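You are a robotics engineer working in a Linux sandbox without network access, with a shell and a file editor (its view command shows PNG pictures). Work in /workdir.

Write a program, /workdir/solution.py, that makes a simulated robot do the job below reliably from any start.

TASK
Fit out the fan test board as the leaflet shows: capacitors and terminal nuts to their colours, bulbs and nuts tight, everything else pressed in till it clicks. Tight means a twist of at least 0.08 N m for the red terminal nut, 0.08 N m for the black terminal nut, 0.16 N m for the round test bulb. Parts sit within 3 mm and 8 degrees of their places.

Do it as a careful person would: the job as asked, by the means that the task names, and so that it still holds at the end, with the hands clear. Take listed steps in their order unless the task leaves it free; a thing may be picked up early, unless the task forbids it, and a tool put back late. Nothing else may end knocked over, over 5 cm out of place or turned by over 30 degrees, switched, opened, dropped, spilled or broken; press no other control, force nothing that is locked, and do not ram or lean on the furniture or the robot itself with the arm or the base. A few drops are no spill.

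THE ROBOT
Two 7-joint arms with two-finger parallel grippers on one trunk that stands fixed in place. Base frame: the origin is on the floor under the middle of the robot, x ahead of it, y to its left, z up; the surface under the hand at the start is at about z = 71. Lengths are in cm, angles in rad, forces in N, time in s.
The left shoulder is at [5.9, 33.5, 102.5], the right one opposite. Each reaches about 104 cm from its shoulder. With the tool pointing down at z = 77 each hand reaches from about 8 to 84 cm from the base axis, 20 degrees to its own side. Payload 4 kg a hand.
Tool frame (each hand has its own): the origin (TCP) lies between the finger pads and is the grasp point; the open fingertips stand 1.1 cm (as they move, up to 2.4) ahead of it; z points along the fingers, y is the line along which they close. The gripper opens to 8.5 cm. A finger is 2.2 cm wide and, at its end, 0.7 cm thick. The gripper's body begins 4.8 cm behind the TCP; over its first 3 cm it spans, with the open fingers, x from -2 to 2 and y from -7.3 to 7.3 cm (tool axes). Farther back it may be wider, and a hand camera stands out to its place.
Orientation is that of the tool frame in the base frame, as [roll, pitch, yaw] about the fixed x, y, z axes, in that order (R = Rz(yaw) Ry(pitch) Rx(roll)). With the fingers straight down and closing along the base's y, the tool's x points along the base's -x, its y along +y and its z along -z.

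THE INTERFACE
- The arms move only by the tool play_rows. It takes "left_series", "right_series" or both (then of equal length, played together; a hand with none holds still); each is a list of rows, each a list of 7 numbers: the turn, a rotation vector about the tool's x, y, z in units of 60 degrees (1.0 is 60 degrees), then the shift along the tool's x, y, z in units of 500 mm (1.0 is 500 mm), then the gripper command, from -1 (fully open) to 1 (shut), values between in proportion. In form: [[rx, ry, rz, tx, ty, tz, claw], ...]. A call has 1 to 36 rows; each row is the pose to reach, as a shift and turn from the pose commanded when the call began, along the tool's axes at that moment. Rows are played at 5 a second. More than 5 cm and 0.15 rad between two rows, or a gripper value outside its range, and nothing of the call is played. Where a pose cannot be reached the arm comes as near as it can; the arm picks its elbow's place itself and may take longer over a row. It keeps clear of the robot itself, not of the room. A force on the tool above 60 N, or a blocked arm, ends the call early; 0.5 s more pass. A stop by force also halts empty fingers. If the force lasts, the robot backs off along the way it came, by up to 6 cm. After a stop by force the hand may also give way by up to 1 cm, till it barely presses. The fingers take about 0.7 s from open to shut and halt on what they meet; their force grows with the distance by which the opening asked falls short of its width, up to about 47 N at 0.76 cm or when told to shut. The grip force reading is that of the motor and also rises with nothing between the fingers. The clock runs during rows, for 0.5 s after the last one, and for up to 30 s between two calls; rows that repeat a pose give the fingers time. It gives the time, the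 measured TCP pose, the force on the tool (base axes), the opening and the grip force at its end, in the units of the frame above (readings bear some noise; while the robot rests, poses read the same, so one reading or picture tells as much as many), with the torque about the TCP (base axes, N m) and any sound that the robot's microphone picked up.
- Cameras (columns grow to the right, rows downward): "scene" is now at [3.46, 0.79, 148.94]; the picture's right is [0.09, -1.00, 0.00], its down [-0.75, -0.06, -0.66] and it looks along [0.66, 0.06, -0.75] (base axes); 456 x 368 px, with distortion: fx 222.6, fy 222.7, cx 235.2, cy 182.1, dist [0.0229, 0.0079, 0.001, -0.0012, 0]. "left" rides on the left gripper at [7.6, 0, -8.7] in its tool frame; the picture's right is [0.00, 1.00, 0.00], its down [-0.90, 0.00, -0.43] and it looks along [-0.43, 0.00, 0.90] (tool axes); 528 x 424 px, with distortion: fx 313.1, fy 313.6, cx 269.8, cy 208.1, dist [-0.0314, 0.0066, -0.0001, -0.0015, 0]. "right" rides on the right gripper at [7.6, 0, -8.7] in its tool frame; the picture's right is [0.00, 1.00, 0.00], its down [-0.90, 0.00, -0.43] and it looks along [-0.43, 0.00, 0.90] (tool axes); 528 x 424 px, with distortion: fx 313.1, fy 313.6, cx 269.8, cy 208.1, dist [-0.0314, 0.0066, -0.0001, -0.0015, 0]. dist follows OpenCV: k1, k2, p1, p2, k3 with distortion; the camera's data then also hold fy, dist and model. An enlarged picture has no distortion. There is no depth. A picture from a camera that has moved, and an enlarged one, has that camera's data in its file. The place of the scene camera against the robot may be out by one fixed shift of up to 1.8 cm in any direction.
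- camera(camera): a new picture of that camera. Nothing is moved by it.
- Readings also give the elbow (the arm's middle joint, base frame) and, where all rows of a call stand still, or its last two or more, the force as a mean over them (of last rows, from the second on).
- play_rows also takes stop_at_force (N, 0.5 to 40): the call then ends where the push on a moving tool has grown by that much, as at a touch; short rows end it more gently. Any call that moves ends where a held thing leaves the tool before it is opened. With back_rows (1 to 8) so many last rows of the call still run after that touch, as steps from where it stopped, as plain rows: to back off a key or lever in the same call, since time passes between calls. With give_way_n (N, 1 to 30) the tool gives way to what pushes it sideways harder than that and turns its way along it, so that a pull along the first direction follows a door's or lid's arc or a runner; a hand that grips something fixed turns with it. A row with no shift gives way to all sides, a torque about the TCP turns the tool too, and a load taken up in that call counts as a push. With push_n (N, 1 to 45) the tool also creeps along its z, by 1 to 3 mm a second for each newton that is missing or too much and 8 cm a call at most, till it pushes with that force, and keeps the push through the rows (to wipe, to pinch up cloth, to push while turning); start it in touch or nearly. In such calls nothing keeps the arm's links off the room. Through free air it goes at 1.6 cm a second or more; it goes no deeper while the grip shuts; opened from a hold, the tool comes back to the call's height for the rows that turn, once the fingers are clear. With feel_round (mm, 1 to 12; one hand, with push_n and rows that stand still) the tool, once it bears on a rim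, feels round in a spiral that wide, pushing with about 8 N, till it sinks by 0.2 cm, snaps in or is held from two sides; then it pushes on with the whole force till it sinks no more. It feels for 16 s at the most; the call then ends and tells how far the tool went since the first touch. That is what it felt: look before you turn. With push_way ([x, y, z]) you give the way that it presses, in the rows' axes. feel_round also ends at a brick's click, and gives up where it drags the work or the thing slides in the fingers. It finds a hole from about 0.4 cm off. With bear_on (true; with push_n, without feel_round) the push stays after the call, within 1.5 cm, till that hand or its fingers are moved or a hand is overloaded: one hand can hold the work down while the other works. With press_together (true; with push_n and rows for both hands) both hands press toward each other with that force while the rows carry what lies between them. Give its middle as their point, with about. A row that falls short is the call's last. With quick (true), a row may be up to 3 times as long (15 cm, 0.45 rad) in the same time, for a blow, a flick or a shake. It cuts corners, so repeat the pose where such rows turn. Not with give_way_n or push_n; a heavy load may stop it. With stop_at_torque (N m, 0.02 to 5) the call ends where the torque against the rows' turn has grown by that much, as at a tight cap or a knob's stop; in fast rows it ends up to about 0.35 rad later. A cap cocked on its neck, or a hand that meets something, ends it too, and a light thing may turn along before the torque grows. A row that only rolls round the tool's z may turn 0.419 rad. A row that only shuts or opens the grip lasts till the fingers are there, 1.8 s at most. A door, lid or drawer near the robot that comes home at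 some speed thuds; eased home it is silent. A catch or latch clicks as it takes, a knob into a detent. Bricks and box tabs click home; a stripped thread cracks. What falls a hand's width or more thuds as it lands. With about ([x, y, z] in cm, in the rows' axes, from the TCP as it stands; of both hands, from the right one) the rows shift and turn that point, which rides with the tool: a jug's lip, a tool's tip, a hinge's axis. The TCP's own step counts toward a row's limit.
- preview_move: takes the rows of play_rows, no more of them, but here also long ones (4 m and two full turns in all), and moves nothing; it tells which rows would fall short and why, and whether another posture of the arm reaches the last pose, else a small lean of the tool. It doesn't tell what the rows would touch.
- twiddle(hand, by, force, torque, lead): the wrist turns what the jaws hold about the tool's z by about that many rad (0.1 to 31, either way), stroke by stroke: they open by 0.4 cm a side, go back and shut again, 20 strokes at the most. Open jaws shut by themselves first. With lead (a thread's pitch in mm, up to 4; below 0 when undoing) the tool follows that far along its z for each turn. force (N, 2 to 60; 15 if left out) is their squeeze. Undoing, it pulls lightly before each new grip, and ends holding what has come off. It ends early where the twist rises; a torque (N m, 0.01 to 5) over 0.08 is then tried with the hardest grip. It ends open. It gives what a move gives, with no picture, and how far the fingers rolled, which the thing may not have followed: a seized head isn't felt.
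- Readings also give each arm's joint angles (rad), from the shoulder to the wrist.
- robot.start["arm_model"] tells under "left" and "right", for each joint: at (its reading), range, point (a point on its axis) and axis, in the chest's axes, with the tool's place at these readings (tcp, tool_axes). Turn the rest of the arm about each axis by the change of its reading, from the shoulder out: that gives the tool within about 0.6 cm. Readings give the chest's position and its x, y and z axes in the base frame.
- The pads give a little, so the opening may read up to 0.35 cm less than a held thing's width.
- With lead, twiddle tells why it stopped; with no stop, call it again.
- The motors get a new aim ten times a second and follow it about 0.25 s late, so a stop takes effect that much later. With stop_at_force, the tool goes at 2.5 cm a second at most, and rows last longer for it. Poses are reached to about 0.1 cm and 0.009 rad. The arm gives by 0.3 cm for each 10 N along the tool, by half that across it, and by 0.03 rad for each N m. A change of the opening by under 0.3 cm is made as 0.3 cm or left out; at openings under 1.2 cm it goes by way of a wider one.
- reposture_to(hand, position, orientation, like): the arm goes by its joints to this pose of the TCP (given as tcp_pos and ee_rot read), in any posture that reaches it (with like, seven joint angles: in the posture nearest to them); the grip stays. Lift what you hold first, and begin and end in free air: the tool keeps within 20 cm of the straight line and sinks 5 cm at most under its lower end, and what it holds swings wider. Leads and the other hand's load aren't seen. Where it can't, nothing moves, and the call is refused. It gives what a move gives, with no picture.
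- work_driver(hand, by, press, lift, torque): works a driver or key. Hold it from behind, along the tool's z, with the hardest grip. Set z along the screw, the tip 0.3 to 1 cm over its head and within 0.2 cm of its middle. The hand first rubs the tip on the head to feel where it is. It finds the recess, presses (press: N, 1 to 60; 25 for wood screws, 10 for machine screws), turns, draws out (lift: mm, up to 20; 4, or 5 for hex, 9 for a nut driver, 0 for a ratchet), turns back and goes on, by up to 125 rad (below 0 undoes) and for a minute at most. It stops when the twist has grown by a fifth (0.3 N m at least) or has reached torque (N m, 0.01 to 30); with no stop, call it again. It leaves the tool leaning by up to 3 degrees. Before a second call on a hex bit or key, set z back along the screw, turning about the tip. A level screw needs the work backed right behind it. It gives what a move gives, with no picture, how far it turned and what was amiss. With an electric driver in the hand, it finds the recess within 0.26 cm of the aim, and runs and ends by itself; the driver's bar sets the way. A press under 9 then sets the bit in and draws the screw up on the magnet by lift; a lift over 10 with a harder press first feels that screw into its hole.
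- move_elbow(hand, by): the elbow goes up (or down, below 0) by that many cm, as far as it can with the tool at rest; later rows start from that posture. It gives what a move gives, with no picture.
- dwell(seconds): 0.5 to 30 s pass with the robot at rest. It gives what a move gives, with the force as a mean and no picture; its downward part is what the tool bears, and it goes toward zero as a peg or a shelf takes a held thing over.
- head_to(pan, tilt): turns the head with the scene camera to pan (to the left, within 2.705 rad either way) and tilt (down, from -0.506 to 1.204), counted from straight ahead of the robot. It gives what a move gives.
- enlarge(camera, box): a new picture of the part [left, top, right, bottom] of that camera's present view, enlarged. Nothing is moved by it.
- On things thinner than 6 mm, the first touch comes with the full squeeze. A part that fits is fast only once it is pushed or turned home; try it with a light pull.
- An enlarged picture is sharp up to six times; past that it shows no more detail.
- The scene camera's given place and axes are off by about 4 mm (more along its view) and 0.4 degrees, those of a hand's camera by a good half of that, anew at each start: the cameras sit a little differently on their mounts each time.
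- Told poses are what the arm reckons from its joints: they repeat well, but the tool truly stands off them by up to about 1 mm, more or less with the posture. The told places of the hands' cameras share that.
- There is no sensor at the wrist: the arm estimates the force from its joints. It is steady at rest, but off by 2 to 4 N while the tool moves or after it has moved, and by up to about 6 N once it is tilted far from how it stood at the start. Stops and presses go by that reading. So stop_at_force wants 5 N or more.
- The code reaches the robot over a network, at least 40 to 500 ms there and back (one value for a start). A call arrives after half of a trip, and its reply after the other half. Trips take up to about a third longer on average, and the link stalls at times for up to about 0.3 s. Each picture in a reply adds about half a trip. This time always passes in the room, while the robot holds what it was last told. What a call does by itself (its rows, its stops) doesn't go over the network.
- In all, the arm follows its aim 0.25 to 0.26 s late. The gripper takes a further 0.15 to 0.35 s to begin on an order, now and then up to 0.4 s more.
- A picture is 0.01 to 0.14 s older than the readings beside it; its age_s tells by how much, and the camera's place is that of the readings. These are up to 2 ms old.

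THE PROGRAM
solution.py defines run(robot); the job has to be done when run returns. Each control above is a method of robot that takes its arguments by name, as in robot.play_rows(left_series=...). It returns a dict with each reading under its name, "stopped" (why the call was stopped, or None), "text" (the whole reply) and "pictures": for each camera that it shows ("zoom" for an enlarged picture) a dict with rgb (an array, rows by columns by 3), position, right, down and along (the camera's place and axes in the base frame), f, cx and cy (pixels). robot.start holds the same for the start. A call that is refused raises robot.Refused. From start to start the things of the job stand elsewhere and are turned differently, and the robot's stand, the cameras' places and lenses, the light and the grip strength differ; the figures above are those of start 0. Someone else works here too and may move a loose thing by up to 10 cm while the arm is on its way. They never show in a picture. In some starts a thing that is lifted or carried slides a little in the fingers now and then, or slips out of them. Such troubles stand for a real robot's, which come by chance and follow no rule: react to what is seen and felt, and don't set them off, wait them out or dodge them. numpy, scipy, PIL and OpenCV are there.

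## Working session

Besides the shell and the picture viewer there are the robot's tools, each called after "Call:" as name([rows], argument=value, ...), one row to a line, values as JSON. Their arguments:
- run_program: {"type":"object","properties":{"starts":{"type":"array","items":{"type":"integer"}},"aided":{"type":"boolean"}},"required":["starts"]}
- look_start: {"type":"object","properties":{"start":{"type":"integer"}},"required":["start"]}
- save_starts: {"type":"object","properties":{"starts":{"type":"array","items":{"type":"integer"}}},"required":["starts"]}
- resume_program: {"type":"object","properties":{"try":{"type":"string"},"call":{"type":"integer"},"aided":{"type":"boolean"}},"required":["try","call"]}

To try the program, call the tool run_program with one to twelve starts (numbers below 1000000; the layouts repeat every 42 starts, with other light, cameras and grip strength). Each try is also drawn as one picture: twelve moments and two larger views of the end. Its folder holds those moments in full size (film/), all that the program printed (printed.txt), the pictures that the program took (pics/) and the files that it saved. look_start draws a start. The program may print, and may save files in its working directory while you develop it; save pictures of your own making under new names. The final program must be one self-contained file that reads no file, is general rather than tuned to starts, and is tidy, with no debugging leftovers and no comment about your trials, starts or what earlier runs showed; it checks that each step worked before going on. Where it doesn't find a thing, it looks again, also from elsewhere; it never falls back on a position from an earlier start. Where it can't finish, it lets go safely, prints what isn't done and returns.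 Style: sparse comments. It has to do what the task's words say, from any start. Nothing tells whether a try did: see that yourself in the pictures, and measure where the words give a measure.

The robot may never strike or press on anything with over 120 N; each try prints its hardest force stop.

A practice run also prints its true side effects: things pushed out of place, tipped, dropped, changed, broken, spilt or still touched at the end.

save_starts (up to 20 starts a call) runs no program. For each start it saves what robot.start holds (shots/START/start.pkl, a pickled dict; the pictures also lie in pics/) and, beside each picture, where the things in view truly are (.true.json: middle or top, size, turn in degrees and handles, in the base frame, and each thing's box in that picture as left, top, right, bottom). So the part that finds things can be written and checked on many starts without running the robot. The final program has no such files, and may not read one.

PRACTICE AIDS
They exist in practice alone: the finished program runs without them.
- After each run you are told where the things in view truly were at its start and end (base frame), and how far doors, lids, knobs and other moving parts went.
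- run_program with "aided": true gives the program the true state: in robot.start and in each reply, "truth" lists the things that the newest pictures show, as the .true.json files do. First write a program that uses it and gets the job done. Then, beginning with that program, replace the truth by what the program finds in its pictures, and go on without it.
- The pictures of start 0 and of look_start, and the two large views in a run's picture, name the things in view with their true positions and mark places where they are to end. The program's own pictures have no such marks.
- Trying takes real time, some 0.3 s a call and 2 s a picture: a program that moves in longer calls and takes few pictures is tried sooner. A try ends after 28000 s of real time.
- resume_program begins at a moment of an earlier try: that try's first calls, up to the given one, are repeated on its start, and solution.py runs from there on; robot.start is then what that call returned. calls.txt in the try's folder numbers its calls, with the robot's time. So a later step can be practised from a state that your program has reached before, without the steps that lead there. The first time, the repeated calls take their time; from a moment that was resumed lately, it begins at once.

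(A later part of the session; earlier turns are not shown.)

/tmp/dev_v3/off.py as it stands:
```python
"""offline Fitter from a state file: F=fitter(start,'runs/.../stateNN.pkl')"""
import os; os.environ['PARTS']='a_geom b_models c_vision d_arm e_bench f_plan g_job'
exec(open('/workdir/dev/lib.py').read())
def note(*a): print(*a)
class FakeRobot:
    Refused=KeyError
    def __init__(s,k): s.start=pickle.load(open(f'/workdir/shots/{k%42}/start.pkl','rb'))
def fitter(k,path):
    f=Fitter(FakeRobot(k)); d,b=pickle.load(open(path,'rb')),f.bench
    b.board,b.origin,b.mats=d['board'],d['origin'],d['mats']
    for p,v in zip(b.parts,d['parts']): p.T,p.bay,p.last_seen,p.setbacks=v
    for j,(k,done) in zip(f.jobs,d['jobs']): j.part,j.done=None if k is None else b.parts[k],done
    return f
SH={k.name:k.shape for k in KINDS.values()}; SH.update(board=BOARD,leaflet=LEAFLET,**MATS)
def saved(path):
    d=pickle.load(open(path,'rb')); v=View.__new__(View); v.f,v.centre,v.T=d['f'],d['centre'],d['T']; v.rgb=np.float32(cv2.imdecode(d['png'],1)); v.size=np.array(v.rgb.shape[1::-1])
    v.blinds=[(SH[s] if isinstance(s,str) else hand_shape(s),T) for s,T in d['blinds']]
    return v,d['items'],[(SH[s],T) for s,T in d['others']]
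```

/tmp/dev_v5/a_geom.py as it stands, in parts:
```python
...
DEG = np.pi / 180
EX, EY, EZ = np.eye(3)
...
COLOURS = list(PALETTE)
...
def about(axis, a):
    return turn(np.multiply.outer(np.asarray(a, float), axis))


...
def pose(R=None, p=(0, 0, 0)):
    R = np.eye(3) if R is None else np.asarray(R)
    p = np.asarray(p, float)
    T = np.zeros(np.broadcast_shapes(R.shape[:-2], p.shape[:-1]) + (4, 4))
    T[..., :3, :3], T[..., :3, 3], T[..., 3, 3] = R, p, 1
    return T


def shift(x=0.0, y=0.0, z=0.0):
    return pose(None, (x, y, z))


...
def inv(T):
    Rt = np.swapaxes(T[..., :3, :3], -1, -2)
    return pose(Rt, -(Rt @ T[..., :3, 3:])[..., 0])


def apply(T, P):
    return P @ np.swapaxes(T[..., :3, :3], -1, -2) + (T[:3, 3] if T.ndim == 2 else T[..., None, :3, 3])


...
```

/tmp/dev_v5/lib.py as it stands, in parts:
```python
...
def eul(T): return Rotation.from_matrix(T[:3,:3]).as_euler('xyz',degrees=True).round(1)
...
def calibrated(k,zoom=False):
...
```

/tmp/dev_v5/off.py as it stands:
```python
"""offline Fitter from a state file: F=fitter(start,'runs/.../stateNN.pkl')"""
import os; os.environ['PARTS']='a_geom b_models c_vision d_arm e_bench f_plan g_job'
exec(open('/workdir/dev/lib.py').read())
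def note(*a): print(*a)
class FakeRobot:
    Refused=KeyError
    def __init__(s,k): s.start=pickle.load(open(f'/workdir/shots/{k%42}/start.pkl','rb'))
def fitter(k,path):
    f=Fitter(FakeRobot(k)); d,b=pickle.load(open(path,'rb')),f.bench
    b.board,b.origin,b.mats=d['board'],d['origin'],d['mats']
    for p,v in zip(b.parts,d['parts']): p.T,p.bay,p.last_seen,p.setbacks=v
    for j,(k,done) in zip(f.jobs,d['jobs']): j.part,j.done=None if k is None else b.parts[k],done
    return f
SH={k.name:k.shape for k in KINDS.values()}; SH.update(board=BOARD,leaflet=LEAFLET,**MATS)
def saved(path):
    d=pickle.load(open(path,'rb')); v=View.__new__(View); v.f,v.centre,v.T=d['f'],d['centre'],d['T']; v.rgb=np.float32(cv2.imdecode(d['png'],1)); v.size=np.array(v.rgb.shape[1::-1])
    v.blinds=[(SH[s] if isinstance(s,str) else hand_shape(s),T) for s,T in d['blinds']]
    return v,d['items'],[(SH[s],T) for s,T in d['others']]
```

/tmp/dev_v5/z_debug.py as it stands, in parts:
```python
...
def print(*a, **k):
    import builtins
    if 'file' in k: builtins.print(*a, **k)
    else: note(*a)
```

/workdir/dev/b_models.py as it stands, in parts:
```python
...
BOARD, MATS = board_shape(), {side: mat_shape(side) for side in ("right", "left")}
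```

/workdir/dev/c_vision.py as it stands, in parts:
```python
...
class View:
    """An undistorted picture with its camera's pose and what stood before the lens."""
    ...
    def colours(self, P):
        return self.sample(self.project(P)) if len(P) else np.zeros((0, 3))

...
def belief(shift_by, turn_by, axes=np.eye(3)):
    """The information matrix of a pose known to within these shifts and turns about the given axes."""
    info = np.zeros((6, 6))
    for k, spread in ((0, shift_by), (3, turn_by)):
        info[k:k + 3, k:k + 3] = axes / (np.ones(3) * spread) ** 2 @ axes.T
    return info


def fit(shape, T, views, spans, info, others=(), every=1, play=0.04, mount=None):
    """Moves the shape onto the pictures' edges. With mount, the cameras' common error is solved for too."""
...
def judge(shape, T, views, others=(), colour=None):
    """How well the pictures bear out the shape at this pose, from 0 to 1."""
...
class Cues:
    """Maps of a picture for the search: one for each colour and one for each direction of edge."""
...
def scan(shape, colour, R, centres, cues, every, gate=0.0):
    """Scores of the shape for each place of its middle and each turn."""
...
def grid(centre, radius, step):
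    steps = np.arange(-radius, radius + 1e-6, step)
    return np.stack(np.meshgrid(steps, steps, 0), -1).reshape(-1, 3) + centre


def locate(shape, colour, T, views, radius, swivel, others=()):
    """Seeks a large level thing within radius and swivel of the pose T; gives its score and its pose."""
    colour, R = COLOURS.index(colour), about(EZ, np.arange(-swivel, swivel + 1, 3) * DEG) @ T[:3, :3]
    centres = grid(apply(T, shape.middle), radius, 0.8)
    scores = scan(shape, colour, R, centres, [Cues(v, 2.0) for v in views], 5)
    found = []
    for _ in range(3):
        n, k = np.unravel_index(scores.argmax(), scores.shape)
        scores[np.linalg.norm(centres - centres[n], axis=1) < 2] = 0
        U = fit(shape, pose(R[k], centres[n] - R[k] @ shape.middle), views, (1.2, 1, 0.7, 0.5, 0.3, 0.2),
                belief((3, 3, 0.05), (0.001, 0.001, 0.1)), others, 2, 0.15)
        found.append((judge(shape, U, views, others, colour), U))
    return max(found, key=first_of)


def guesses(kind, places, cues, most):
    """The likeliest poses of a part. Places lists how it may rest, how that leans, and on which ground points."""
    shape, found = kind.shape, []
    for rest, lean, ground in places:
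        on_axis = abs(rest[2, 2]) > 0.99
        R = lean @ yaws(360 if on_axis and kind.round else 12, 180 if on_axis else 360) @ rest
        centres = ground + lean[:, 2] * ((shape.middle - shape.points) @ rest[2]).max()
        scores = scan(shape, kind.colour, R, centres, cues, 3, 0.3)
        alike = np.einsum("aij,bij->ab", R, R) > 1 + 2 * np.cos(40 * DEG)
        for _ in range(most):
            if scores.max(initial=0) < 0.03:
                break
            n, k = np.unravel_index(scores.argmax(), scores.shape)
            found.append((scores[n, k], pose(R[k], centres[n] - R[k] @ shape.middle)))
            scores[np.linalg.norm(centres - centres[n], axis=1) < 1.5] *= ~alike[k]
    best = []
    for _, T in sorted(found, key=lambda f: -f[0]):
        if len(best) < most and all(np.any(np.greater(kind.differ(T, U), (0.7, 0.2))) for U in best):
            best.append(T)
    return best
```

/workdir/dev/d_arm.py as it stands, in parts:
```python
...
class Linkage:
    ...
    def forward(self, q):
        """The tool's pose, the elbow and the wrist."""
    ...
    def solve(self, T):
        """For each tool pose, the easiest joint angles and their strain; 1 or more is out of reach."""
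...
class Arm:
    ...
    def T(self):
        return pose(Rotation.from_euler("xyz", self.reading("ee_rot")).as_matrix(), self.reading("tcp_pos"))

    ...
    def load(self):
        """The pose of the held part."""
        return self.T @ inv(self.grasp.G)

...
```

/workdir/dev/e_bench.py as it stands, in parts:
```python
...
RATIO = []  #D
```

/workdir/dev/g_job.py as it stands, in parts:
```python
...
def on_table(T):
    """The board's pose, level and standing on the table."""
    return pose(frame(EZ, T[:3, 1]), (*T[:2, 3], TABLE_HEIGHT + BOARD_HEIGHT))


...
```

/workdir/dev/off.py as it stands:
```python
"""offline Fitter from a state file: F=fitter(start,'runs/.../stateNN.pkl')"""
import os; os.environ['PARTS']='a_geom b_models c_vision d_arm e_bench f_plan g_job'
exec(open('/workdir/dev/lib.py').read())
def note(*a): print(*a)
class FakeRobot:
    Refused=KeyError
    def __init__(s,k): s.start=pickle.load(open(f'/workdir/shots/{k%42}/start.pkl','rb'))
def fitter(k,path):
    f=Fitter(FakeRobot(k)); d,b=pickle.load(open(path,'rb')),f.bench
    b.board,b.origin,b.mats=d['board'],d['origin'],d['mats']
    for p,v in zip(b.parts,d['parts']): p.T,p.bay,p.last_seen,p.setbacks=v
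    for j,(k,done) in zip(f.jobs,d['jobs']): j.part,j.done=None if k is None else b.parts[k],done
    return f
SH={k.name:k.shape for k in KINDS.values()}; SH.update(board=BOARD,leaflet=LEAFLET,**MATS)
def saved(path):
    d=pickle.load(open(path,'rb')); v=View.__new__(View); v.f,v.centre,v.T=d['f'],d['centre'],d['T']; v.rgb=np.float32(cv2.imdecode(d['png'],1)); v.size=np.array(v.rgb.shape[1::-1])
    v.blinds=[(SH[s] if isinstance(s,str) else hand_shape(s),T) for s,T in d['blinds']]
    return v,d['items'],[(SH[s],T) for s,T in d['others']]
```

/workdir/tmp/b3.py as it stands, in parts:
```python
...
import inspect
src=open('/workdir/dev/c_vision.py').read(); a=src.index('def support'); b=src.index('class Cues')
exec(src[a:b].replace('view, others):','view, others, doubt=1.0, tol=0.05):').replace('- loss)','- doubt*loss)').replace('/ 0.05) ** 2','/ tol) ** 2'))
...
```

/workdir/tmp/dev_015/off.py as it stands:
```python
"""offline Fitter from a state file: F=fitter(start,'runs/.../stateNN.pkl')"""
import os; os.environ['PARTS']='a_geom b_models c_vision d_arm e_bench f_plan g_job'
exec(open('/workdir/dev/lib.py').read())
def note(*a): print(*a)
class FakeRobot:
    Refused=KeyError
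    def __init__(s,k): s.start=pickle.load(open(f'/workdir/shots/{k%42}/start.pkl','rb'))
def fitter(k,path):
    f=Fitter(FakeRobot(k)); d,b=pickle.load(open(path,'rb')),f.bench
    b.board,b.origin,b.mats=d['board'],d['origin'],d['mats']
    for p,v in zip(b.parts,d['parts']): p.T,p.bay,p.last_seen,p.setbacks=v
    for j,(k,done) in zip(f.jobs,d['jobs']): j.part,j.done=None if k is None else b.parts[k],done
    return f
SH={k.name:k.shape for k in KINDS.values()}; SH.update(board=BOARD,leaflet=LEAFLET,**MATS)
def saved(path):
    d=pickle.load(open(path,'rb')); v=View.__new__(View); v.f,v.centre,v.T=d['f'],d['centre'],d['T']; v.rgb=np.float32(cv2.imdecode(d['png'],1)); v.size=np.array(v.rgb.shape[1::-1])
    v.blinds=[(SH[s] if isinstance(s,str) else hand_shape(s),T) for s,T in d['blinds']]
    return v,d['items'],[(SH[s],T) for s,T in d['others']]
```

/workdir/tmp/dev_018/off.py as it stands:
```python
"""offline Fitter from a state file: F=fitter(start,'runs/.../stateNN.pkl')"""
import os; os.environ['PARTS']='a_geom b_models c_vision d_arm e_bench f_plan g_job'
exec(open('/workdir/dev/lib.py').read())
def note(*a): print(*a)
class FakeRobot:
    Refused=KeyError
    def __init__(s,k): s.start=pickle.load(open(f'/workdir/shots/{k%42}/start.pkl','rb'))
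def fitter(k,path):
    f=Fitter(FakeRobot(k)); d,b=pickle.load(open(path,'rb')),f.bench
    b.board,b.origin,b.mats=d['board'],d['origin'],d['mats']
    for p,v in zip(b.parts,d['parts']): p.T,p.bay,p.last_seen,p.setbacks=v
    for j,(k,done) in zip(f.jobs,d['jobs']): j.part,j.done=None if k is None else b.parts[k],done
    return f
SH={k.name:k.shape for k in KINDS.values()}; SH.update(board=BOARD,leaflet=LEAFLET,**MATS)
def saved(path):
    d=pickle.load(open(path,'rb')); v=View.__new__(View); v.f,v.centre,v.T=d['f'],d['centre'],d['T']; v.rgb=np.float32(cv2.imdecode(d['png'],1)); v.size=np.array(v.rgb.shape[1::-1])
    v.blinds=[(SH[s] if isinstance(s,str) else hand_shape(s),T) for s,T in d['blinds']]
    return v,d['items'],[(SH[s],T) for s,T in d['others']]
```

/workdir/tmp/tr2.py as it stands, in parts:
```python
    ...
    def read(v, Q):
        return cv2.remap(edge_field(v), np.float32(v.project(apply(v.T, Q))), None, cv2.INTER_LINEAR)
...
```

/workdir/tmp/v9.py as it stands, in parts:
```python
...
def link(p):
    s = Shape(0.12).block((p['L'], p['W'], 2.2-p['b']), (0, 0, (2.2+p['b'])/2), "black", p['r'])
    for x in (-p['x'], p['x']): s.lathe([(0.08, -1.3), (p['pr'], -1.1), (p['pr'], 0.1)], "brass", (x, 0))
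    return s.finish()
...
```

```bash
cd /workdir; cp -r dev /tmp/dev_v6; python3 - <<'E'
import re
p='dev/c_vision.py'; s=open(p).read()
old=s[s.index('def locate('):s.index('def guesses(')]
new='''def locate(shape, colour, T, views, radius, swivel, others=()):
    """Seeks a large level thing within radius and swivel of the pose T; gives its score and its pose."""
    colour, R = COLOURS.index(colour), about(EZ, np.arange(-swivel, swivel + 1, 3) * DEG) @ T[:3, :3]
    centres = grid(apply(T, shape.middle), radius, 0.8)
    scores = scan(shape, colour, R, centres, [Cues(v, 2.0) for v in views], 5)
    found = []
    for _ in range(3 + swivel // 45):
        n, k = np.unravel_index(scores.argmax(), scores.shape)
        scores[np.linalg.norm(centres - centres[n], axis=1) < 2 + swivel / 45] *= R[:, 0] @ R[k, 0] < 0.8
        U = fit(shape, pose(R[k], centres[n] - R[k] @ shape.middle), views, (1.2, 1, 0.7, 0.5, 0.3, 0.2),
                belief((3, 3, 0.05), (0.001, 0.001, 0.1)), others, 2, 0.15)
        found.append((judge(shape, U, views, others, colour), U))
    RATIO[:] = sorted([(round(float(c), 2), round(float(np.arctan2(U[1, 0], U[0, 0]) / DEG))) for c, U in found], reverse=True)  #D
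    return max(found, key=first_of)


'''
open(p,'w').write(s.replace(old,new))
E
cat > tmp/t_board.py <<'E'
exec(open('/workdir/dev/off.py').read())
import json
for k in map(int,sys.argv[1:]):
    st=pickle.load(open(f'/workdir/shots/{k}/start.pkl','rb')); tr=json.load(open(f'/workdir/shots/{k}/pics/000_scene.true.json')); tr=tr if isinstance(tr,list) else tr['things']
    v=View(st['pictures']['scene']); t=time.time()
    sc,B=locate(BOARD,'plate',on_table(shift(62,0)),[v],24,180); r=list(RATIO); t1=time.time()-t
    near=shift(*B[:2,3],71.8)@shift(-6.3,-30.5,0)
    ms,M=locate(MATS['right'],'mat',near,[v],12,12,[(BOARD,B)])
    print(k,r[:4],(B[:2,3]-tr[0]['centre'][:2]).round(1),round(t1,1),'mat',round(ms,2),(M[:2,3]+(6.3,30.5)-tr[0]['centre'][:2]).round(1),eul(M)[2],round(time.time()-t-t1,1),flush=True)
E
(python3 tmp/t_board.py $(seq 0 16) > tmp/o1.txt 2>&1 &) ; python3 tmp/t_board.py $(seq 17 31) 68 110 > tmp/o2.txt 2>&1; sleep 5; cat tmp/o1.txt tmp/o2.txt
```

```text
0 [(0.24, -1), (0.12, -1), (0.11, -7), (0.11, -14)] [0.3 0.9] 2.4 mat 0.47 [0.3 0.2] 0.5 0.2
1 [(0.28, -1), (0.14, 0), (0.13, 3), (0.13, -1)] [ 1.3 -1.1] 2.4 mat 0.49 [ 1.  -1.6] 0.1 0.2
2 [(0.17, -2), (0.11, 180), (0.09, -5), (0.09, -76)] [ 0.9 -0.5] 2.4 mat 0.62 [ 0.5 -0.7] -0.4 0.2
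3 [(0.3, -1), (0.14, -1), (0.13, 1), (0.12, -80)] [1.4 1. ] 2.3 mat 0.53 [1.1 0.6] 0.1 0.2
4 [(0.28, -2), (0.12, 179), (0.12, -1), (0.11, -1)] [0.9 0.9] 2.4 mat 0.53 [0.5 0.7] -1.4 0.2
5 [(0.32, -1), (0.14, -1), (0.13, 180), (0.12, 0)] [0.7 0.1] 2.4 mat 0.54 [ 0.4 -0.1] -0.3 0.2
6 [(0.31, -1), (0.14, -1), (0.11, 3), (0.1, 89)] [0.6 0.3] 2.6 mat 0.59 [0.1 0.1] -1.0 0.2
7 [(0.34, 0), (0.15, -1), (0.14, 180), (0.14, 0)] [0.4 1. ] 2.4 mat 0.52 [0.8 0.5] -0.4 0.2
8 [(0.28, 0), (0.13, 0), (0.12, 0), (0.11, 180)] [ 0.9 -0.8] 2.3 mat 0.47 [ 0.8 -1.4] -0.3 0.2
9 [(0.31, -1), (0.13, -1), (0.11, 1), (0.11, -2)] [ 0.3 -0.8] 2.5 mat 0.51 [-0.  -0.8] -0.3 0.2
10 [(0.33, -1), (0.14, 0), (0.12, 180), (0.12, -17)] [0.4 0.7] 2.4 mat 0.46 [0.1 0.6] 0.0 0.2
11 [(0.35, 0), (0.14, 180), (0.14, 0), (0.13, 0)] [0.3 0. ] 2.5 mat 0.59 [ 0.2 -0.2] -0.2 0.2
12 [(0.27, -1), (0.12, -14), (0.11, 3), (0.1, 7)] [ 1.4 -0.6] 2.4 mat 0.48 [ 0.9 -1. ] -0.4 0.2
13 [(0.31, -1), (0.14, 180), (0.14, 0), (0.12, -1)] [ 0.  -0.9] 2.4 mat 0.56 [-0.3 -1.3] 0.0 0.2
14 [(0.26, -1), (0.13, -2), (0.11, 179), (0.11, -89)] [ 1.5 -0.2] 2.3 mat 0.53 [ 0.9 -0.4] -0.8 0.2
15 [(0.32, 0), (0.13, 0), (0.13, -180), (0.11, 1)] [ 0.5 -0.3] 2.4 mat 0.48 [ 0.4 -0.7] 0.3 0.2
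16 [(0.24, -1), (0.12, 1), (0.12, 1), (0.11, 179)] [ 1.6 -1.6] 2.3 mat 0.48 [ 1.1 -2.2] -1.2 0.2
17 [(0.3, -1), (0.13, -1), (0.12, -19), (0.11, 85)] [ 2.3 -0.4] 2.4 mat 0.41 [ 2.2 -1. ] -0.0 0.2
18 [(0.26, -1), (0.11, 180), (0.11, 5), (0.11, -1)] [ 1.4 -0.8] 2.4 mat 0.43 [ 1.2 -1.2] 0.2 0.2
19 [(0.25, -1), (0.12, 179), (0.11, 0), (0.1, 83)] [ 0.2 -0.1] 2.4 mat 0.55 [-0.  -0.3] -0.3 0.2
20 [(0.26, -2), (0.13, -1), (0.11, -19), (0.11, -87)] [ 2.1 -1.2] 2.4 mat 0.48 [ 1.7 -1.8] -1.0 0.2
21 [(0.24, -1), (0.12, 17), (0.12, -1), (0.11, 16)] [0.1 0.5] 2.4 mat 0.37 [-0.2 -0.1] -0.4 0.2
22 [(0.3, -1), (0.14, 0), (0.13, 179), (0.13, -1)] [0.4 0.2] 2.3 mat 0.5 [ 0.1 -0.2] -0.3 0.2
23 [(0.26, -2), (0.13, -13), (0.12, 16), (0.12, -2)] [ 1.8 -0.8] 2.4 mat 0.49 [ 0.9 -1.2] -0.6 0.2
24 [(0.28, -1), (0.12, -180), (0.11, 0), (0.09, 78)] [ 0.8 -0.9] 2.3 mat 0.43 [ 0.8 -1.2] -0.7 0.2
25 [(0.29, -1), (0.13, 0), (0.11, 5), (0.11, -180)] [ 1.7 -0.8] 2.5 mat 0.48 [ 1.5 -1.4] -0.7 0.2
26 [(0.13, -100), (0.09, -101), (0.08, 82), (0.08, 80)] [0.5 0.1] 2.5 mat 0.35 [3.1 0.2] -0.0 0.2
27 [(0.26, -1), (0.13, -75), (0.12, 10), (0.12, -1)] [0.2 0.2] 2.5 mat 0.54 [ 0.1 -0.1] -0.3 0.2
28 [(0.31, -1), (0.14, 0), (0.13, 90), (0.12, 180)] [ 0.7 -1. ] 2.4 mat 0.48 [ 0.5 -1.5] -0.2 0.2
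29 [(0.27, -1), (0.12, 0), (0.11, -9), (0.11, -19)] [0.7 0.4] 2.3 mat 0.53 [0.5 0.1] -0.1 0.2
30 [(0.25, -1), (0.11, 179), (0.11, -4), (0.1, 4)] [2.1 0.8] 2.4 mat 0.51 [1.6 0.5] -0.1 0.2
31 [(0.26, -1), (0.15, -1), (0.12, 2), (0.12, 1)] [2.6 0.7] 2.3 mat 0.48 [2.1 0.5] -0.2 0.2
68 [(0.35, -99), (0.15, 81), (0.15, -99), (0.13, -100)] [-0.3 -0.4] 2.4 mat 0.52 [2.6 0.3] -0.1 0.2
110 [(0.29, -99), (0.16, -98), (0.14, -99), (0.13, 81)] [0.7 1.5] 2.3 mat 0.47 [4.1 1.7] 0.9 0.2
```

```bash
cd /workdir; cat dev/ds.py; ls data | head -30; cat > tmp/t_board.py <<'E'
exec(open('/workdir/dev/off.py').read())
import json
def white_point(rgb):
    light=rgb.reshape(-1,3).astype(float); light=light[light.max(1)<250]
    tint=np.log(light[light.sum(1)>np.percentile(light.sum(1),95)]+1)
    return np.exp((0.02,0,-0.02)-np.median(tint-tint.mean(1,keepdims=True),0))
for k in map(int,sys.argv[1:]):
    st=pickle.load(open(f'/workdir/shots/{k}/start.pkl','rb')); tr=json.load(open(f'/workdir/shots/{k}/pics/000_scene.true.json')); tr=tr if isinstance(tr,list) else tr['things']
    bal=white_point(st['pictures']['scene']['rgb']); v=View(st['pictures']['scene'],balance=bal); t=time.time()
    sc,B=locate(BOARD,'plate',on_table(shift(62,0)),[v],24,180); r=list(RATIO); t1=time.time()-t
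    P=apply(B,BOARD.skin[BOARD.skin[:,6]==COLOURS.index('plate'),:3]); c=np.log(v.colours(P)+1); c=np.median(c-c.mean(1,keepdims=True),0)
    near=shift(*B[:2,3],71.8)@shift(-6.3,-30.5,0)
    ms,M=locate(MATS['right'],'mat',near,[v],12,12,[(BOARD,B)])
    print(k,r[:3],(B[:2,3]-tr[0]['centre'][:2]).round(1),bal,c,'mat',round(ms,2),flush=True)
E
(python3 tmp/t_board.py $(seq 0 16) > tmp/o1.txt 2>&1 &) ; python3 tmp/t_board.py $(seq 17 31) 68 110 > tmp/o2.txt 2>&1; sleep 5; cat tmp/o1.txt tmp/o2.txt
```

```text
import pickle,numpy as np
def load(k):
    d=pickle.load(open(f'/workdir/data/s{k}.pkl','rb')); th=[]
    for tl in [d['start']['truth']]+d['truth']:
        for t in tl:
            if not any(c['name']==t['name'] and np.linalg.norm(np.array(c['centre'])-t['centre'])<1 for c in th): th.append(t)
    d['things']=th; d['B']=np.array(d['start']['truth'][0]['centre']); return d
b0.pkl
b1.pkl
b10.pkl
b11.pkl
b12.pkl
b13.pkl
b14.pkl
b15.pkl
b16.pkl
b17.pkl
b18.pkl
b19.pkl
b2.pkl
b3.pkl
b4.pkl
b5.pkl
b6.pkl
b7.pkl
b8.pkl
b9.pkl
hands.pkl
s0.pkl
s1.pkl
s10.pkl
s11.pkl
s12.pkl
s13.pkl
s14.pkl
s15.pkl
s16.pkl
0 [(0.26, -1), (0.12, 0), (0.12, -1)] [0.3 0.9] [1.04 1.   0.96] [-0.03  0.01  0.01] mat 0.53
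1 [(0.27, -1), (0.13, 0), (0.13, -1)] [ 1.3 -1.1] [1.01 1.01 0.98] [-0.02  0.01  0.01] mat 0.5
2 [(0.19, -2), (0.12, 180), (0.1, -5)] [ 1.  -0.5] [0.97 1.02 1.01] [-0.01  0.02 -0.01] mat 0.59
3 [(0.29, -1), (0.14, 0), (0.12, 1)] [1.4 1. ] [1.02 1.01 0.96] [-0.02  0.01  0.01] mat 0.61
4 [(0.27, -2), (0.11, 179), (0.11, -1)] [0.9 0.9] [1.01 1.01 0.99] [-0.02  0.01  0.  ] mat 0.54
5 [(0.3, -1), (0.12, 180), (0.11, 3)] [0.7 0.1] [1.   1.02 0.99] [-0.03  0.02  0.02] mat 0.53
6 [(0.3, -1), (0.14, -1), (0.11, 3)] [0.6 0.3] [1. 1. 1.] [-0.05  0.01  0.04] mat 0.6
7 [(0.32, 0), (0.14, -1), (0.13, 0)] [0.4 1. ] [0.99 1.02 1.  ] [-0.04  0.02  0.03] mat 0.5
8 [(0.27, 0), (0.13, 0), (0.12, 0)] [ 0.9 -0.8] [1.01 1.01 0.98] [-0.04  0.02  0.02] mat 0.47
9 [(0.29, -1), (0.13, -1), (0.11, -2)] [ 0.3 -0.8] [1.02 1.01 0.97] [-0.03  0.02  0.01] mat 0.56
10 [(0.31, -1), (0.13, 0), (0.12, 180)] [0.4 0.7] [1.01 1.   0.99] [-0.03  0.01  0.01] mat 0.46
11 [(0.36, 0), (0.14, 180), (0.14, 0)] [0.3 0. ] [0.98 1.01 1.01] [-0.03  0.01  0.02] mat 0.57
12 [(0.27, -1), (0.12, 179), (0.12, 2)] [ 1.4 -0.6] [1.03 1.01 0.97] [-0.03  0.01  0.02] mat 0.53
13 [(0.3, -1), (0.14, 0), (0.13, 180)] [ 0.  -0.9] [1.   1.01 0.99] [-0.02  0.01  0.01] mat 0.56
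14 [(0.25, -1), (0.13, -2), (0.11, 179)] [ 1.5 -0.2] [0.99 1.01 1.  ] [-0.02  0.02  0.  ] mat 0.52
15 [(0.31, 0), (0.12, 0), (0.12, -180)] [ 0.5 -0.3] [0.99 1.02 0.99] [-0.04  0.02  0.02] mat 0.47
16 [(0.24, -2), (0.11, 179), (0.11, 2)] [ 1.6 -1.6] [0.99 1.01 1.  ] [-0.03  0.01  0.01] mat 0.47
17 [(0.29, -1), (0.13, -2), (0.12, 0)] [ 2.3 -0.4] [1.02 1.01 0.98] [-0.03  0.01  0.02] mat 0.44
18 [(0.25, -1), (0.11, 180), (0.11, 5)] [ 1.4 -0.8] [0.99 1.01 0.99] [-0.02  0.01  0.01] mat 0.43
19 [(0.26, -1), (0.12, 179), (0.12, -1)] [ 0.2 -0.1] [0.98 1.01 1.  ] [-0.02  0.01  0.01] mat 0.54
20 [(0.26, -2), (0.11, 5), (0.1, 76)] [ 2.2 -1.2] [1.02 1.   0.98] [-0.03  0.02  0.01] mat 0.5
21 [(0.23, -1), (0.12, -1), (0.11, 17)] [0.1 0.5] [1.01 1.01 0.98] [-0.03  0.02  0.01] mat 0.38
22 [(0.28, -1), (0.13, 0), (0.12, 179)] [0.4 0.2] [1.   1.01 0.98] [-0.02  0.02  0.  ] mat 0.48
23 [(0.26, -2), (0.12, 20), (0.12, 4)] [ 1.7 -0.8] [1.03 1.01 0.96] [-0.03  0.01  0.01] mat 0.57
24 [(0.31, -1), (0.13, -180), (0.12, -1)] [ 0.8 -0.9] [0.97 1.02 1.01] [-0.02  0.01  0.01] mat 0.42
25 [(0.28, -1), (0.12, 0), (0.11, 5)] [ 1.7 -0.8] [1.01 1.01 0.98] [-0.03  0.01  0.01] mat 0.48
26 [(0.27, -100), (0.14, 80), (0.14, -99)] [0.3 0. ] [0.92 1.02 1.07] [-0.03  0.01  0.02] mat 0.43
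27 [(0.29, -1), (0.13, 180), (0.12, -1)] [0.2 0.2] [1.04 1.01 0.95] [-0.03  0.01  0.02] mat 0.64
28 [(0.29, -1), (0.14, 0), (0.13, 0)] [ 0.7 -1. ] [1.02 1.   0.98] [-0.03  0.01  0.02] mat 0.5
29 [(0.26, -1), (0.12, 0), (0.11, 180)] [0.7 0.4] [1.02 1.02 0.96] [-0.03  0.02  0.02] mat 0.56
30 [(0.25, -1), (0.11, 179), (0.11, -5)] [2.  0.8] [0.99 1.01 0.99] [-0.03  0.01  0.01] mat 0.51
31 [(0.25, -1), (0.14, -1), (0.12, 90)] [2.6 0.7] [1.02 1.01 0.97] [-0.03  0.01  0.02] mat 0.5
68 [(0.34, -99), (0.16, -99), (0.14, 81)] [-0.3 -0.4] [1.   1.01 0.98] [-0.04  0.01  0.03] mat 0.53
110 [(0.29, -99), (0.16, -98), (0.14, 81)] [0.7 1.5] [1.01 1.03 0.96] [-0.03  0.01  0.01] mat 0.49
```

```bash
cd /workdir; cat > tmp/t_mat.py <<'E'
exec(open('/workdir/dev/off.py').read())
for k in map(int,sys.argv[1:]):
    D,out=calibrated(k)
    for side,sg in (('right',-1),('left',1)):
        B=on_table(out[side+'B']); t=time.time()
        ms,M=locate(MATS[side],'mat',B@shift(-6.3,30.5*sg,-3.7),out[side][:6],7,180,[(BOARD,B)])
        print(k,side,len(out[side]),RATIO[:5],(inv(B)@M)[:2,3].round(1),round(time.time()-t,1),flush=True)
E
(python3 tmp/t_mat.py $(seq 0 9) > tmp/o1.txt 2>&1 &) ; python3 tmp/t_mat.py $(seq 10 19) > tmp/o2.txt 2>&1; sleep 10; cat tmp/o1.txt tmp/o2.txt
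```

```text
0 right 9 [(0.64, 0), (0.57, 180), (0.28, 90), (0.28, -90), (0.24, 180)] [ -6.3 -30.5] 1.6
0 left 7 [(0.42, 0), (0.25, 180), (0.13, 0), (0.11, -90), (0.1, 90)] [-6.3 30.5] 2.3
1 right 9 [(0.59, 0), (0.53, 180), (0.33, 90), (0.32, -90), (0.23, -180)] [ -6.3 -30.4] 1.7
1 left 7 [(0.55, -1), (0.25, 179), (0.15, 89), (0.15, -91), (0.11, 89)] [-5.4 32.6] 2.1
2 right 9 [(0.63, 0), (0.56, 180), (0.29, 90), (0.28, -90), (0.25, 180)] [ -6.3 -30.4] 1.6
2 left 7 [(0.41, 1), (0.27, -179), (0.15, 91), (0.15, 1), (0.15, -179)] [-6.7 30.7] 2.3
3 right 9 [(0.64, 0), (0.57, -180), (0.34, 90), (0.34, -90), (0.24, 180)] [ -6.3 -30.4] 1.6
3 left 7 [(0.48, 0), (0.28, -180), (0.16, -180), (0.15, 90), (0.15, 0)] [-6.3 30.5] 2.5
4 right 9 [(0.61, 0), (0.55, 180), (0.31, -90), (0.3, 90), (0.29, 180)] [ -6.3 -30.4] 1.7
4 left 7 [(0.41, 0), (0.26, 180), (0.16, 0), (0.16, -90), (0.15, 90)] [-6.3 30.5] 2.5
5 right 9 [(0.62, 0), (0.54, 180), (0.31, 90), (0.3, -90), (0.27, 0)] [ -6.3 -30.4] 1.7
5 left 7 [(0.47, 0), (0.27, 180), (0.16, -90), (0.15, 90), (0.14, 0)] [-6.3 30.5] 2.3
6 right 9 [(0.67, 0), (0.59, 180), (0.3, 90), (0.3, -90), (0.25, 180)] [ -6.3 -30.5] 1.8
6 left 7 [(0.49, -3), (0.27, 177), (0.18, -93), (0.17, 87), (0.13, 177)] [-4.6 31.5] 2.4
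7 right 9 [(0.57, 0), (0.51, -180), (0.34, 90), (0.33, -90), (0.28, -180)] [ -5.8 -30.7] 1.8
7 left 7 [(0.49, 4), (0.3, -176), (0.17, 94), (0.15, 4), (0.14, -176)] [-6.2 31.4] 2.3
8 right 9 [(0.51, 0), (0.46, -180), (0.23, 90), (0.22, -90), (0.22, -180)] [ -6.3 -30.5] 1.8
8 left 7 [(0.31, -2), (0.21, 178), (0.14, -92), (0.13, 88), (0.1, -2)] [-4.8 31. ] 2.4
9 right 9 [(0.66, 0), (0.58, 180), (0.3, 90), (0.3, -90), (0.25, 180)] [ -6.3 -30.4] 1.7
9 left 7 [(0.46, 0), (0.27, 180), (0.17, 90), (0.16, 0), (0.16, -90)] [-6.3 30.5] 2.4
10 right 9 [(0.65, 0), (0.58, 180), (0.3, 90), (0.3, -90), (0.26, 180)] [ -6.3 -30.4] 1.6
10 left 7 [(0.42, 0), (0.26, -180), (0.17, 90), (0.15, 0), (0.15, -90)] [-6.1 30.4] 2.1
11 right 9 [(0.62, 0), (0.56, 180), (0.28, 180), (0.28, -90), (0.26, 90)] [ -6.3 -30.5] 1.7
11 left 7 [(0.45, 2), (0.28, -178), (0.15, 92), (0.15, -88), (0.12, 2)] [-5.4 31.4] 2.0
12 right 9 [(0.62, 0), (0.55, 180), (0.34, 90), (0.34, -90), (0.23, 180)] [ -6.3 -30.5] 1.7
12 left 7 [(0.45, 0), (0.28, 180), (0.17, 90), (0.17, -90), (0.16, 180)] [-6.3 30.5] 2.1
13 right 9 [(0.61, 0), (0.55, 180), (0.33, 90), (0.33, -90), (0.23, -180)] [ -6.3 -30.4] 1.7
13 left 7 [(0.45, 0), (0.26, 180), (0.17, 0), (0.14, 90), (0.14, -90)] [-6.3 30.5] 2.3
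14 right 9 [(0.61, 0), (0.54, 180), (0.31, 90), (0.26, 180), (0.25, 0)] [ -6.3 -30.4] 1.9
14 left 7 [(0.46, 0), (0.28, -180), (0.14, 0), (0.1, 90), (0.1, -90)] [-6.3 30.5] 2.6
15 right 9 [(0.51, 0), (0.46, -180), (0.27, 90), (0.27, -90), (0.16, -180)] [ -6.3 -30.4] 1.5
15 left 7 [(0.47, 4), (0.24, -176), (0.18, 4), (0.16, -86), (0.12, -176)] [-4.  31.2] 2.3
16 right 9 [(0.61, 0), (0.54, 180), (0.33, 90), (0.33, -90), (0.25, 180)] [ -6.3 -30.4] 1.7
16 left 7 [(0.54, -4), (0.24, 176), (0.17, 86), (0.17, -94), (0.12, -94)] [-5.5 34.8] 2.4
17 right 9 [(0.58, 0), (0.51, 180), (0.29, 90), (0.28, -90), (0.23, -180)] [ -6.3 -30.4] 1.7
17 left 7 [(0.46, -1), (0.26, 179), (0.16, 179), (0.15, -1), (0.12, 89)] [-6.  30.8] 2.4
18 right 9 [(0.61, 0), (0.54, 180), (0.34, 90), (0.33, -90), (0.27, 180)] [ -6.3 -30.5] 1.7
18 left 7 [(0.49, 0), (0.28, -180), (0.18, -180), (0.17, -90), (0.16, 90)] [-5.6 31.3] 2.1
19 right 9 [(0.64, 0), (0.56, 180), (0.27, 90), (0.27, -90), (0.22, -180)] [ -6.3 -30.4] 1.8
19 left 7 [(0.49, 0), (0.28, -180), (0.14, 0), (0.1, 90), (0.1, -90)] [-6.3 30.5] 2.6
```

```bash
cd /workdir; cat > tmp/t_path.py <<'E'
exec(open('/workdir/dev/off.py').read())
import re,glob
rows=[]
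for run in sorted(glob.glob('runs/023_start*')):
    k=int(run.split('start')[1])
    if k==26: continue
    f=fitter(k,run+'/dbg/state00.pkl'); o=f.bench.origin[:2,3]; last={}
    for l in open(run+'/mycalls.txt'):
        m=re.match(r" *([\d.]+) play_rows \{'(\w+)_series': (\d+)(.*?)\} p (\[.*?\]).* w ([\d.]+) ([\d.]+) q (\[.*?\])",l)
        if not m: continue
        t,side,n,opt,p,w,g,q=m.groups(); q=np.array(eval(q)); arm=f.arms[side=='right']
        if side in last and float(g)>15 and float(w)>1 and int(n)>=8 and not opt:
            P=arm.link.forward(last[side]+np.linspace(0,1,61)[:,None]*(q-last[side]))[0]
            ends=P[[0,-1],:2,3]; I=P.copy(); I[:,:2,3]=np.maximum(P[:,:2,3],np.minimum(ends.min(0),o+(-8,-35)))
            edge=lambda X:np.minimum(X[:,0,3]-o[0]+23,X[:,1,3]-o[1]+50)
            q0,s0=arm.link.solve(P); q1,s1=arm.link.solve(I)
            rows.append((k,float(t),int(n),np.abs(I-P).max(),(edge(P)<10).mean(),(edge(I)<10).mean(),edge(P).min(),edge(I).min(),s0.max(),s1.max(),np.abs(np.diff(q0,axis=0)).max(),np.abs(np.diff(q1,axis=0)).max(),q0[:,5].min(),q1[:,5].min()))
        last[side]=q
R=np.array(rows); print(len(R),'share within 10 cm',R[:,2]@R[:,4]/R[:,2].sum(),R[:,2]@R[:,5]/R[:,2].sum())
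print(R[R[:,3]>2.5].round(2))
E
python3 tmp/t_path.py
```

```text
516 share within 10 cm 0.1936120931780592 0.07034882338757058
[[  20.    136.2    29.   ...    0.36    0.58    0.58]
 [  20.    228.3    19.   ...    0.06    0.63    0.74]
 [  20.    744.5    29.   ...    0.22    0.84    0.84]
 ...
 [  31.   1229.2    13.   ...    0.08    1.03    1.03]
 [  31.   1241.3    13.   ...    0.08    1.04    1.04]
 [  31.   1253.5    13.   ...    0.08    1.04    1.04]]
```

```bash
cd /workdir; cat >> tmp/t_path.py <<'E'
np.set_printoptions(threshold=100000)
R=R[R[:,2]!=13]; print(len(R),'share within 10 cm',R[:,2]@R[:,4]/R[:,2].sum(),R[:,2]@R[:,5]/R[:,2].sum())
print('k t n maxshift share0 share1 edge0 edge1 s0 s1 dq0 dq1 q5 q5'); print(R[R[:,3]>3].round(2))
E
python3 tmp/t_path.py | tail -n +9
```

```text
437 share within 10 cm 0.16058428836648947 0.07736481158087362
k t n maxshift share0 share1 edge0 edge1 s0 s1 dq0 dq1 q5 q5
[[  20.    136.2    29.      6.68    0.51    0.      7.65   14.32    0.07    0.07    0.38    0.36    0.58    0.58]
 [  20.    228.3    19.      5.18    0.54    0.      8.22   13.4     0.17    0.67    0.06    0.06    0.63    0.74]
 [  20.    744.5    29.      4.96    0.31    0.      9.37   14.33    0.      0.      0.22    0.22    0.84    0.84]
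 [  20.   1370.5    14.      8.15    0.56    0.      6.85   15.      0.02    0.05    0.25    0.24    0.99    0.99]
 [  20.   1384.8    14.     15.81    0.77    0.     -0.81   15.      0.08    1.87    0.24    0.24    0.99    0.99]
 [  20.   1397.9    14.     13.43    0.74    0.      1.5    14.93    0.      1.32    0.24    0.24    0.99    0.99]
 [  20.   1410.8    14.     15.12    0.77    0.     -0.14   14.98    0.      1.71    0.24    0.24    0.99    0.99]
 [  20.   1425.1    14.     10.69    0.69    0.      4.31   15.      0.09    0.63    0.25    0.24    0.97    0.97]
 [  20.   1439.     14.      9.22    0.62    0.      5.78   15.      0.      0.31    0.25    0.24    0.98    0.98]
 [  20.   1452.4    14.     11.8     0.7     0.      3.2    15.      0.      0.93    0.24    0.24    0.98    0.98]
 [  20.   1465.4    14.     15.04    0.77    0.     -0.04   15.      0.08    1.71    0.24    0.24    0.99    0.99]
 [  21.   1205.7    14.      3.44    0.      0.     11.56   15.      0.1     0.1     0.24    0.24    1.13    1.13]
 [  21.   1385.5    14.      6.26    0.41    0.      8.74   15.      0.81    1.16    0.23    0.23    1.22    1.22]
 [  21.   1399.3    14.      5.61    0.31    0.      9.35   14.96    0.82    1.03    0.09    0.09    1.22    1.22]
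 [  21.   1414.8    14.      6.17    0.41    0.      8.83   15.      0.82    1.1     0.09    0.09    1.21    1.21]
 [  21.   1430.3    14.      6.03    0.38    0.      8.97   15.      0.8     1.1     0.09    0.09    1.22    1.22]
 [  21.   1445.2    14.      6.16    0.39    0.      8.84   15.      0.82    1.1     0.09    0.09    1.21    1.21]
 [  21.   1459.3    14.      4.51    0.      0.     10.49   15.      0.81    0.81    0.09    0.09    1.21    1.21]
 [  21.   1473.9    14.      5.86    0.34    0.      9.14   15.      0.82    1.04    0.23    0.23    1.21    1.21]
 [  21.   1488.1    14.      4.7     0.      0.     10.3    15.      0.82    0.83    0.09    0.09    1.21    1.21]
 [  22.    924.     24.      6.52    0.46    0.      7.54   14.06    0.      0.      0.05    0.05    1.08    1.1 ]
 [  22.    929.7    23.      5.54    0.41    0.      8.53   14.06    0.      0.      0.03    0.03    1.03    1.03]
 [  22.   1422.4    14.     12.54    0.72    0.      2.45   14.99    0.25    0.25    0.27    0.25    0.73    0.73]
 [  22.   1435.7    14.     17.97    0.82    0.     -3.03   14.94    0.26    0.26    0.26    0.24    0.74    0.74]
 [  22.   1450.1    14.     19.36    0.82    0.     -4.45   14.91    0.24    0.4     0.26    0.24    0.73    0.73]
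 [  22.   1463.9    14.     19.32    0.82    0.     -4.32   15.      0.25    0.39    0.26    0.24    0.73    0.73]
 [  22.   1476.7    14.     18.54    0.82    0.     -3.62   14.92    0.24    0.26    0.26    0.24    0.73    0.73]
 [  22.   1489.2    14.     18.71    0.82    0.     -3.74   14.97    0.22    0.24    0.26    0.24    0.73    0.73]
 [  22.   1502.6    14.     19.04    0.82    0.     -4.15   14.88    0.24    0.35    0.26    0.24    0.72    0.72]
 [  22.   1515.5    14.     18.33    0.82    0.     -3.39   14.94    0.23    0.23    0.26    0.24    0.72    0.72]
 [  23.    160.6    36.      3.76    0.      0.     10.16   13.92    0.      0.      0.06    0.06    1.23    1.23]
 [  24.    855.1    36.      6.13    0.79    0.      4.72   10.85    0.03    0.03    0.36    0.37    0.59    0.59]
 [  24.   1170.5    36.      6.39    0.56    0.      5.3    11.69    0.      0.      0.05    0.05    0.93    0.93]
 [  24.   1412.6    14.      4.15    0.      0.     10.85   15.      0.69    0.69    0.23    0.23    1.24    1.24]
 [  24.   1426.6    14.      3.12    0.      0.     11.88   15.      0.72    0.72    0.09    0.09    1.23    1.23]
 [  24.   1440.3    14.      5.11    0.13    0.      9.89   15.      0.71    0.81    0.09    0.09    1.22    1.22]
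 [  24.   1454.2    14.      5.64    0.3     0.      9.36   15.      0.73    0.9     0.09    0.09    1.23    1.23]
 [  24.   1468.7    14.      3.24    0.      0.     11.76   15.      0.71    0.71    0.09    0.09    1.21    1.21]
 [  24.   1482.4    14.      5.05    0.08    0.      9.95   15.      0.72    0.76    0.09    0.09    1.21    1.21]
 [  24.   1496.8    14.      3.38    0.      0.     11.62   15.      0.73    0.73    0.09    0.09    1.22    1.22]
 [  24.   1510.4    14.      5.04    0.08    0.      9.96   15.      0.72    0.76    0.09    0.09    1.21    1.21]
 [  25.    337.1    36.      6.58    1.      1.     -2.61    3.97    0.      0.06    0.33    0.3     0.62    0.66]
 [  25.   1384.4    14.     15.28    0.75    0.     -0.28   15.      0.05    0.55    0.25    0.24    0.87    0.87]
 [  25.   1398.7    14.     15.54    0.79    0.     -0.54   15.      0.07    0.62    0.25    0.24    0.87    0.87]
 [  25.   1412.8    14.     14.31    0.75    0.      0.69   15.      0.13    0.29    0.25    0.24    0.86    0.86]
 [  25.   1427.6    14.     15.77    0.79    0.     -0.8    14.97    0.11    0.65    0.25    0.24    0.86    0.86]
 [  25.   1442.4    14.     13.11    0.72    0.      1.89   15.      0.11    0.11    0.26    0.25    0.86    0.86]
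 [  25.   1457.2    14.     14.23    0.75    0.      0.77   15.      0.13    0.31    0.25    0.24    0.86    0.86]
 [  25.   1472.4    14.     14.31    0.75    0.      0.69   15.      0.12    0.33    0.25    0.24    0.86    0.86]
 [  25.   1486.5    14.     13.23    0.72    0.      1.77   15.      0.11    0.11    0.25    0.24    0.85    0.85]
 [  27.   1036.1    36.      5.38    0.87    0.87    2.1     7.48    0.      0.      0.06    0.06    0.99    0.99]
 [  27.   1145.8    26.      3.19    0.75    0.      7.78   10.97    0.08    0.08    0.26    0.35    0.57    0.57]
 [  27.   1288.1    14.      4.      0.      0.     11.     15.      0.      0.      0.26    0.26    0.92    0.92]
 [  27.   1301.     12.      7.88    0.54    0.      7.12   15.      0.      0.      0.08    0.08    0.91    0.91]
 [  27.   1313.4    12.      7.21    0.51    0.      7.79   15.      0.      0.      0.08    0.08    0.91    0.91]
 [  27.   1325.5    12.      8.29    0.57    0.      6.71   15.      0.      0.      0.08    0.08    0.91    0.91]
 [  27.   1337.5    12.     10.85    0.67    0.      4.15   15.      0.      0.      0.08    0.08    0.9     0.9 ]
 [  27.   1349.4    12.     10.92    0.67    0.      4.08   15.      0.      0.      0.08    0.08    0.9     0.9 ]
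 [  27.   1361.2    12.      8.14    0.57    0.      6.86   15.      0.      0.      0.08    0.08    0.9     0.9 ]
 [  27.   1374.2    12.      8.55    0.57    0.      6.45   15.      0.      0.      0.08    0.08    0.89    0.89]
 [  27.   1386.5    12.      7.83    0.54    0.      7.17   15.      0.      0.      0.08    0.08    0.9     0.9 ]
 [  28.    338.5    36.      4.03    0.75    0.75   -1.02    3.02    0.02    0.05    0.28    0.28    0.88    0.93]
 [  28.   1528.5    14.     11.51    0.69    0.      3.49   15.      0.      0.      0.3     0.28    0.62    0.62]
 [  28.   1541.2    14.     12.67    0.72    0.      2.33   15.      0.      0.      0.29    0.28    0.62    0.62]
 [  28.   1553.3    14.     12.82    0.72    0.      2.18   15.      0.02    0.      0.29    0.28    0.62    0.62]
 [  28.   1565.6    14.     12.5     0.72    0.      2.5    15.      0.01    0.      0.29    0.28    0.61    0.61]
 [  28.   1578.     14.     13.79    0.75    0.      1.21   15.      0.01    0.03    0.29    0.28    0.61    0.61]
 [  28.   1589.9    14.     13.25    0.74    0.      1.75   15.      0.02    0.      0.29    0.28    0.61    0.61]
 [  28.   1602.4    14.     12.96    0.72    0.      2.04   15.      0.01    0.      0.29    0.28    0.61    0.61]
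 [  28.   1614.8    14.     12.01    0.72    0.      2.99   15.      0.01    0.      0.3     0.28    0.6     0.6 ]
 [  29.    997.2    36.      7.52    0.7     0.7    -7.57   -0.05    0.      0.      0.38    0.38    0.61    0.61]
 [  29.   1099.2    27.      6.43    0.54    0.      7.44   13.87    0.      0.      0.02    0.03    0.98    0.98]
 [  29.   1210.3    36.      5.74    0.9     0.9     1.64    7.38    0.02    0.02    0.37    0.35    0.59    0.59]
 [  29.   1337.8    14.     15.61    0.79    0.     -0.61   15.      0.06    0.      0.27    0.26    0.72    0.72]
 [  29.   1350.2    14.     15.28    0.77    0.     -0.28   15.      0.05    0.      0.27    0.26    0.72    0.72]
 [  29.   1362.9    14.     14.15    0.75    0.      0.85   15.      0.02    0.08    0.27    0.26    0.71    0.71]
 [  29.   1375.3    14.     15.61    0.79    0.     -0.61   15.      0.05    0.      0.27    0.26    0.72    0.72]
 [  29.   1388.7    14.     14.06    0.75    0.      0.94   15.      0.04    0.      0.27    0.26    0.71    0.71]
 [  29.   1401.8    14.     15.77    0.79    0.     -0.77   15.      0.05    0.      0.27    0.26    0.72    0.72]
 [  29.   1414.6    14.     14.5     0.75    0.      0.5    15.      0.04    0.      0.27    0.26    0.72    0.72]
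 [  30.    539.3    36.      8.8     0.92    0.92    0.13    8.93    0.08    0.03    0.3     0.27    0.72    0.8 ]
 [  30.    743.1    36.      4.05    0.57    0.57    4.39    8.43    0.      0.      0.24    0.24    1.3     1.3 ]
 [  30.    754.4    36.      6.63    0.62    0.      5.31   11.94    0.      0.17    0.24    0.24    1.43    1.42]
 [  30.   1613.7    14.     10.01    0.66    0.      4.99   15.      0.79    0.79    0.09    0.09    1.      1.  ]
 [  30.   1640.7    14.      8.17    0.57    0.      6.83   15.      0.82    0.82    0.08    0.09    1.      1.  ]
 [  30.   1667.6    14.     10.09    0.66    0.      4.91   15.      0.8     0.8     0.09    0.09    0.99    0.99]
 [  30.   1695.9    14.      8.81    0.61    0.      6.19   15.      0.81    0.81    0.08    0.09    0.98    0.98]
 [  30.   1710.     14.      8.1     0.57    0.      6.9    15.      0.81    0.81    0.08    0.09    0.99    0.99]
 [  31.    125.8    15.      5.08    0.31    0.      9.4    14.49    0.04    0.      0.23    0.22    0.76    0.76]
 [  31.    511.8    17.      3.08    0.1     0.      9.96   13.04    0.      0.      0.25    0.25    0.69    0.69]
 [  31.    899.3    20.      3.93    0.      0.     10.69   14.62    0.      0.      0.05    0.05    1.09    1.09]
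 [  31.   1167.3    14.      5.46    0.25    0.      9.54   15.      0.01    0.01    0.25    0.25    1.05    1.05]]
```

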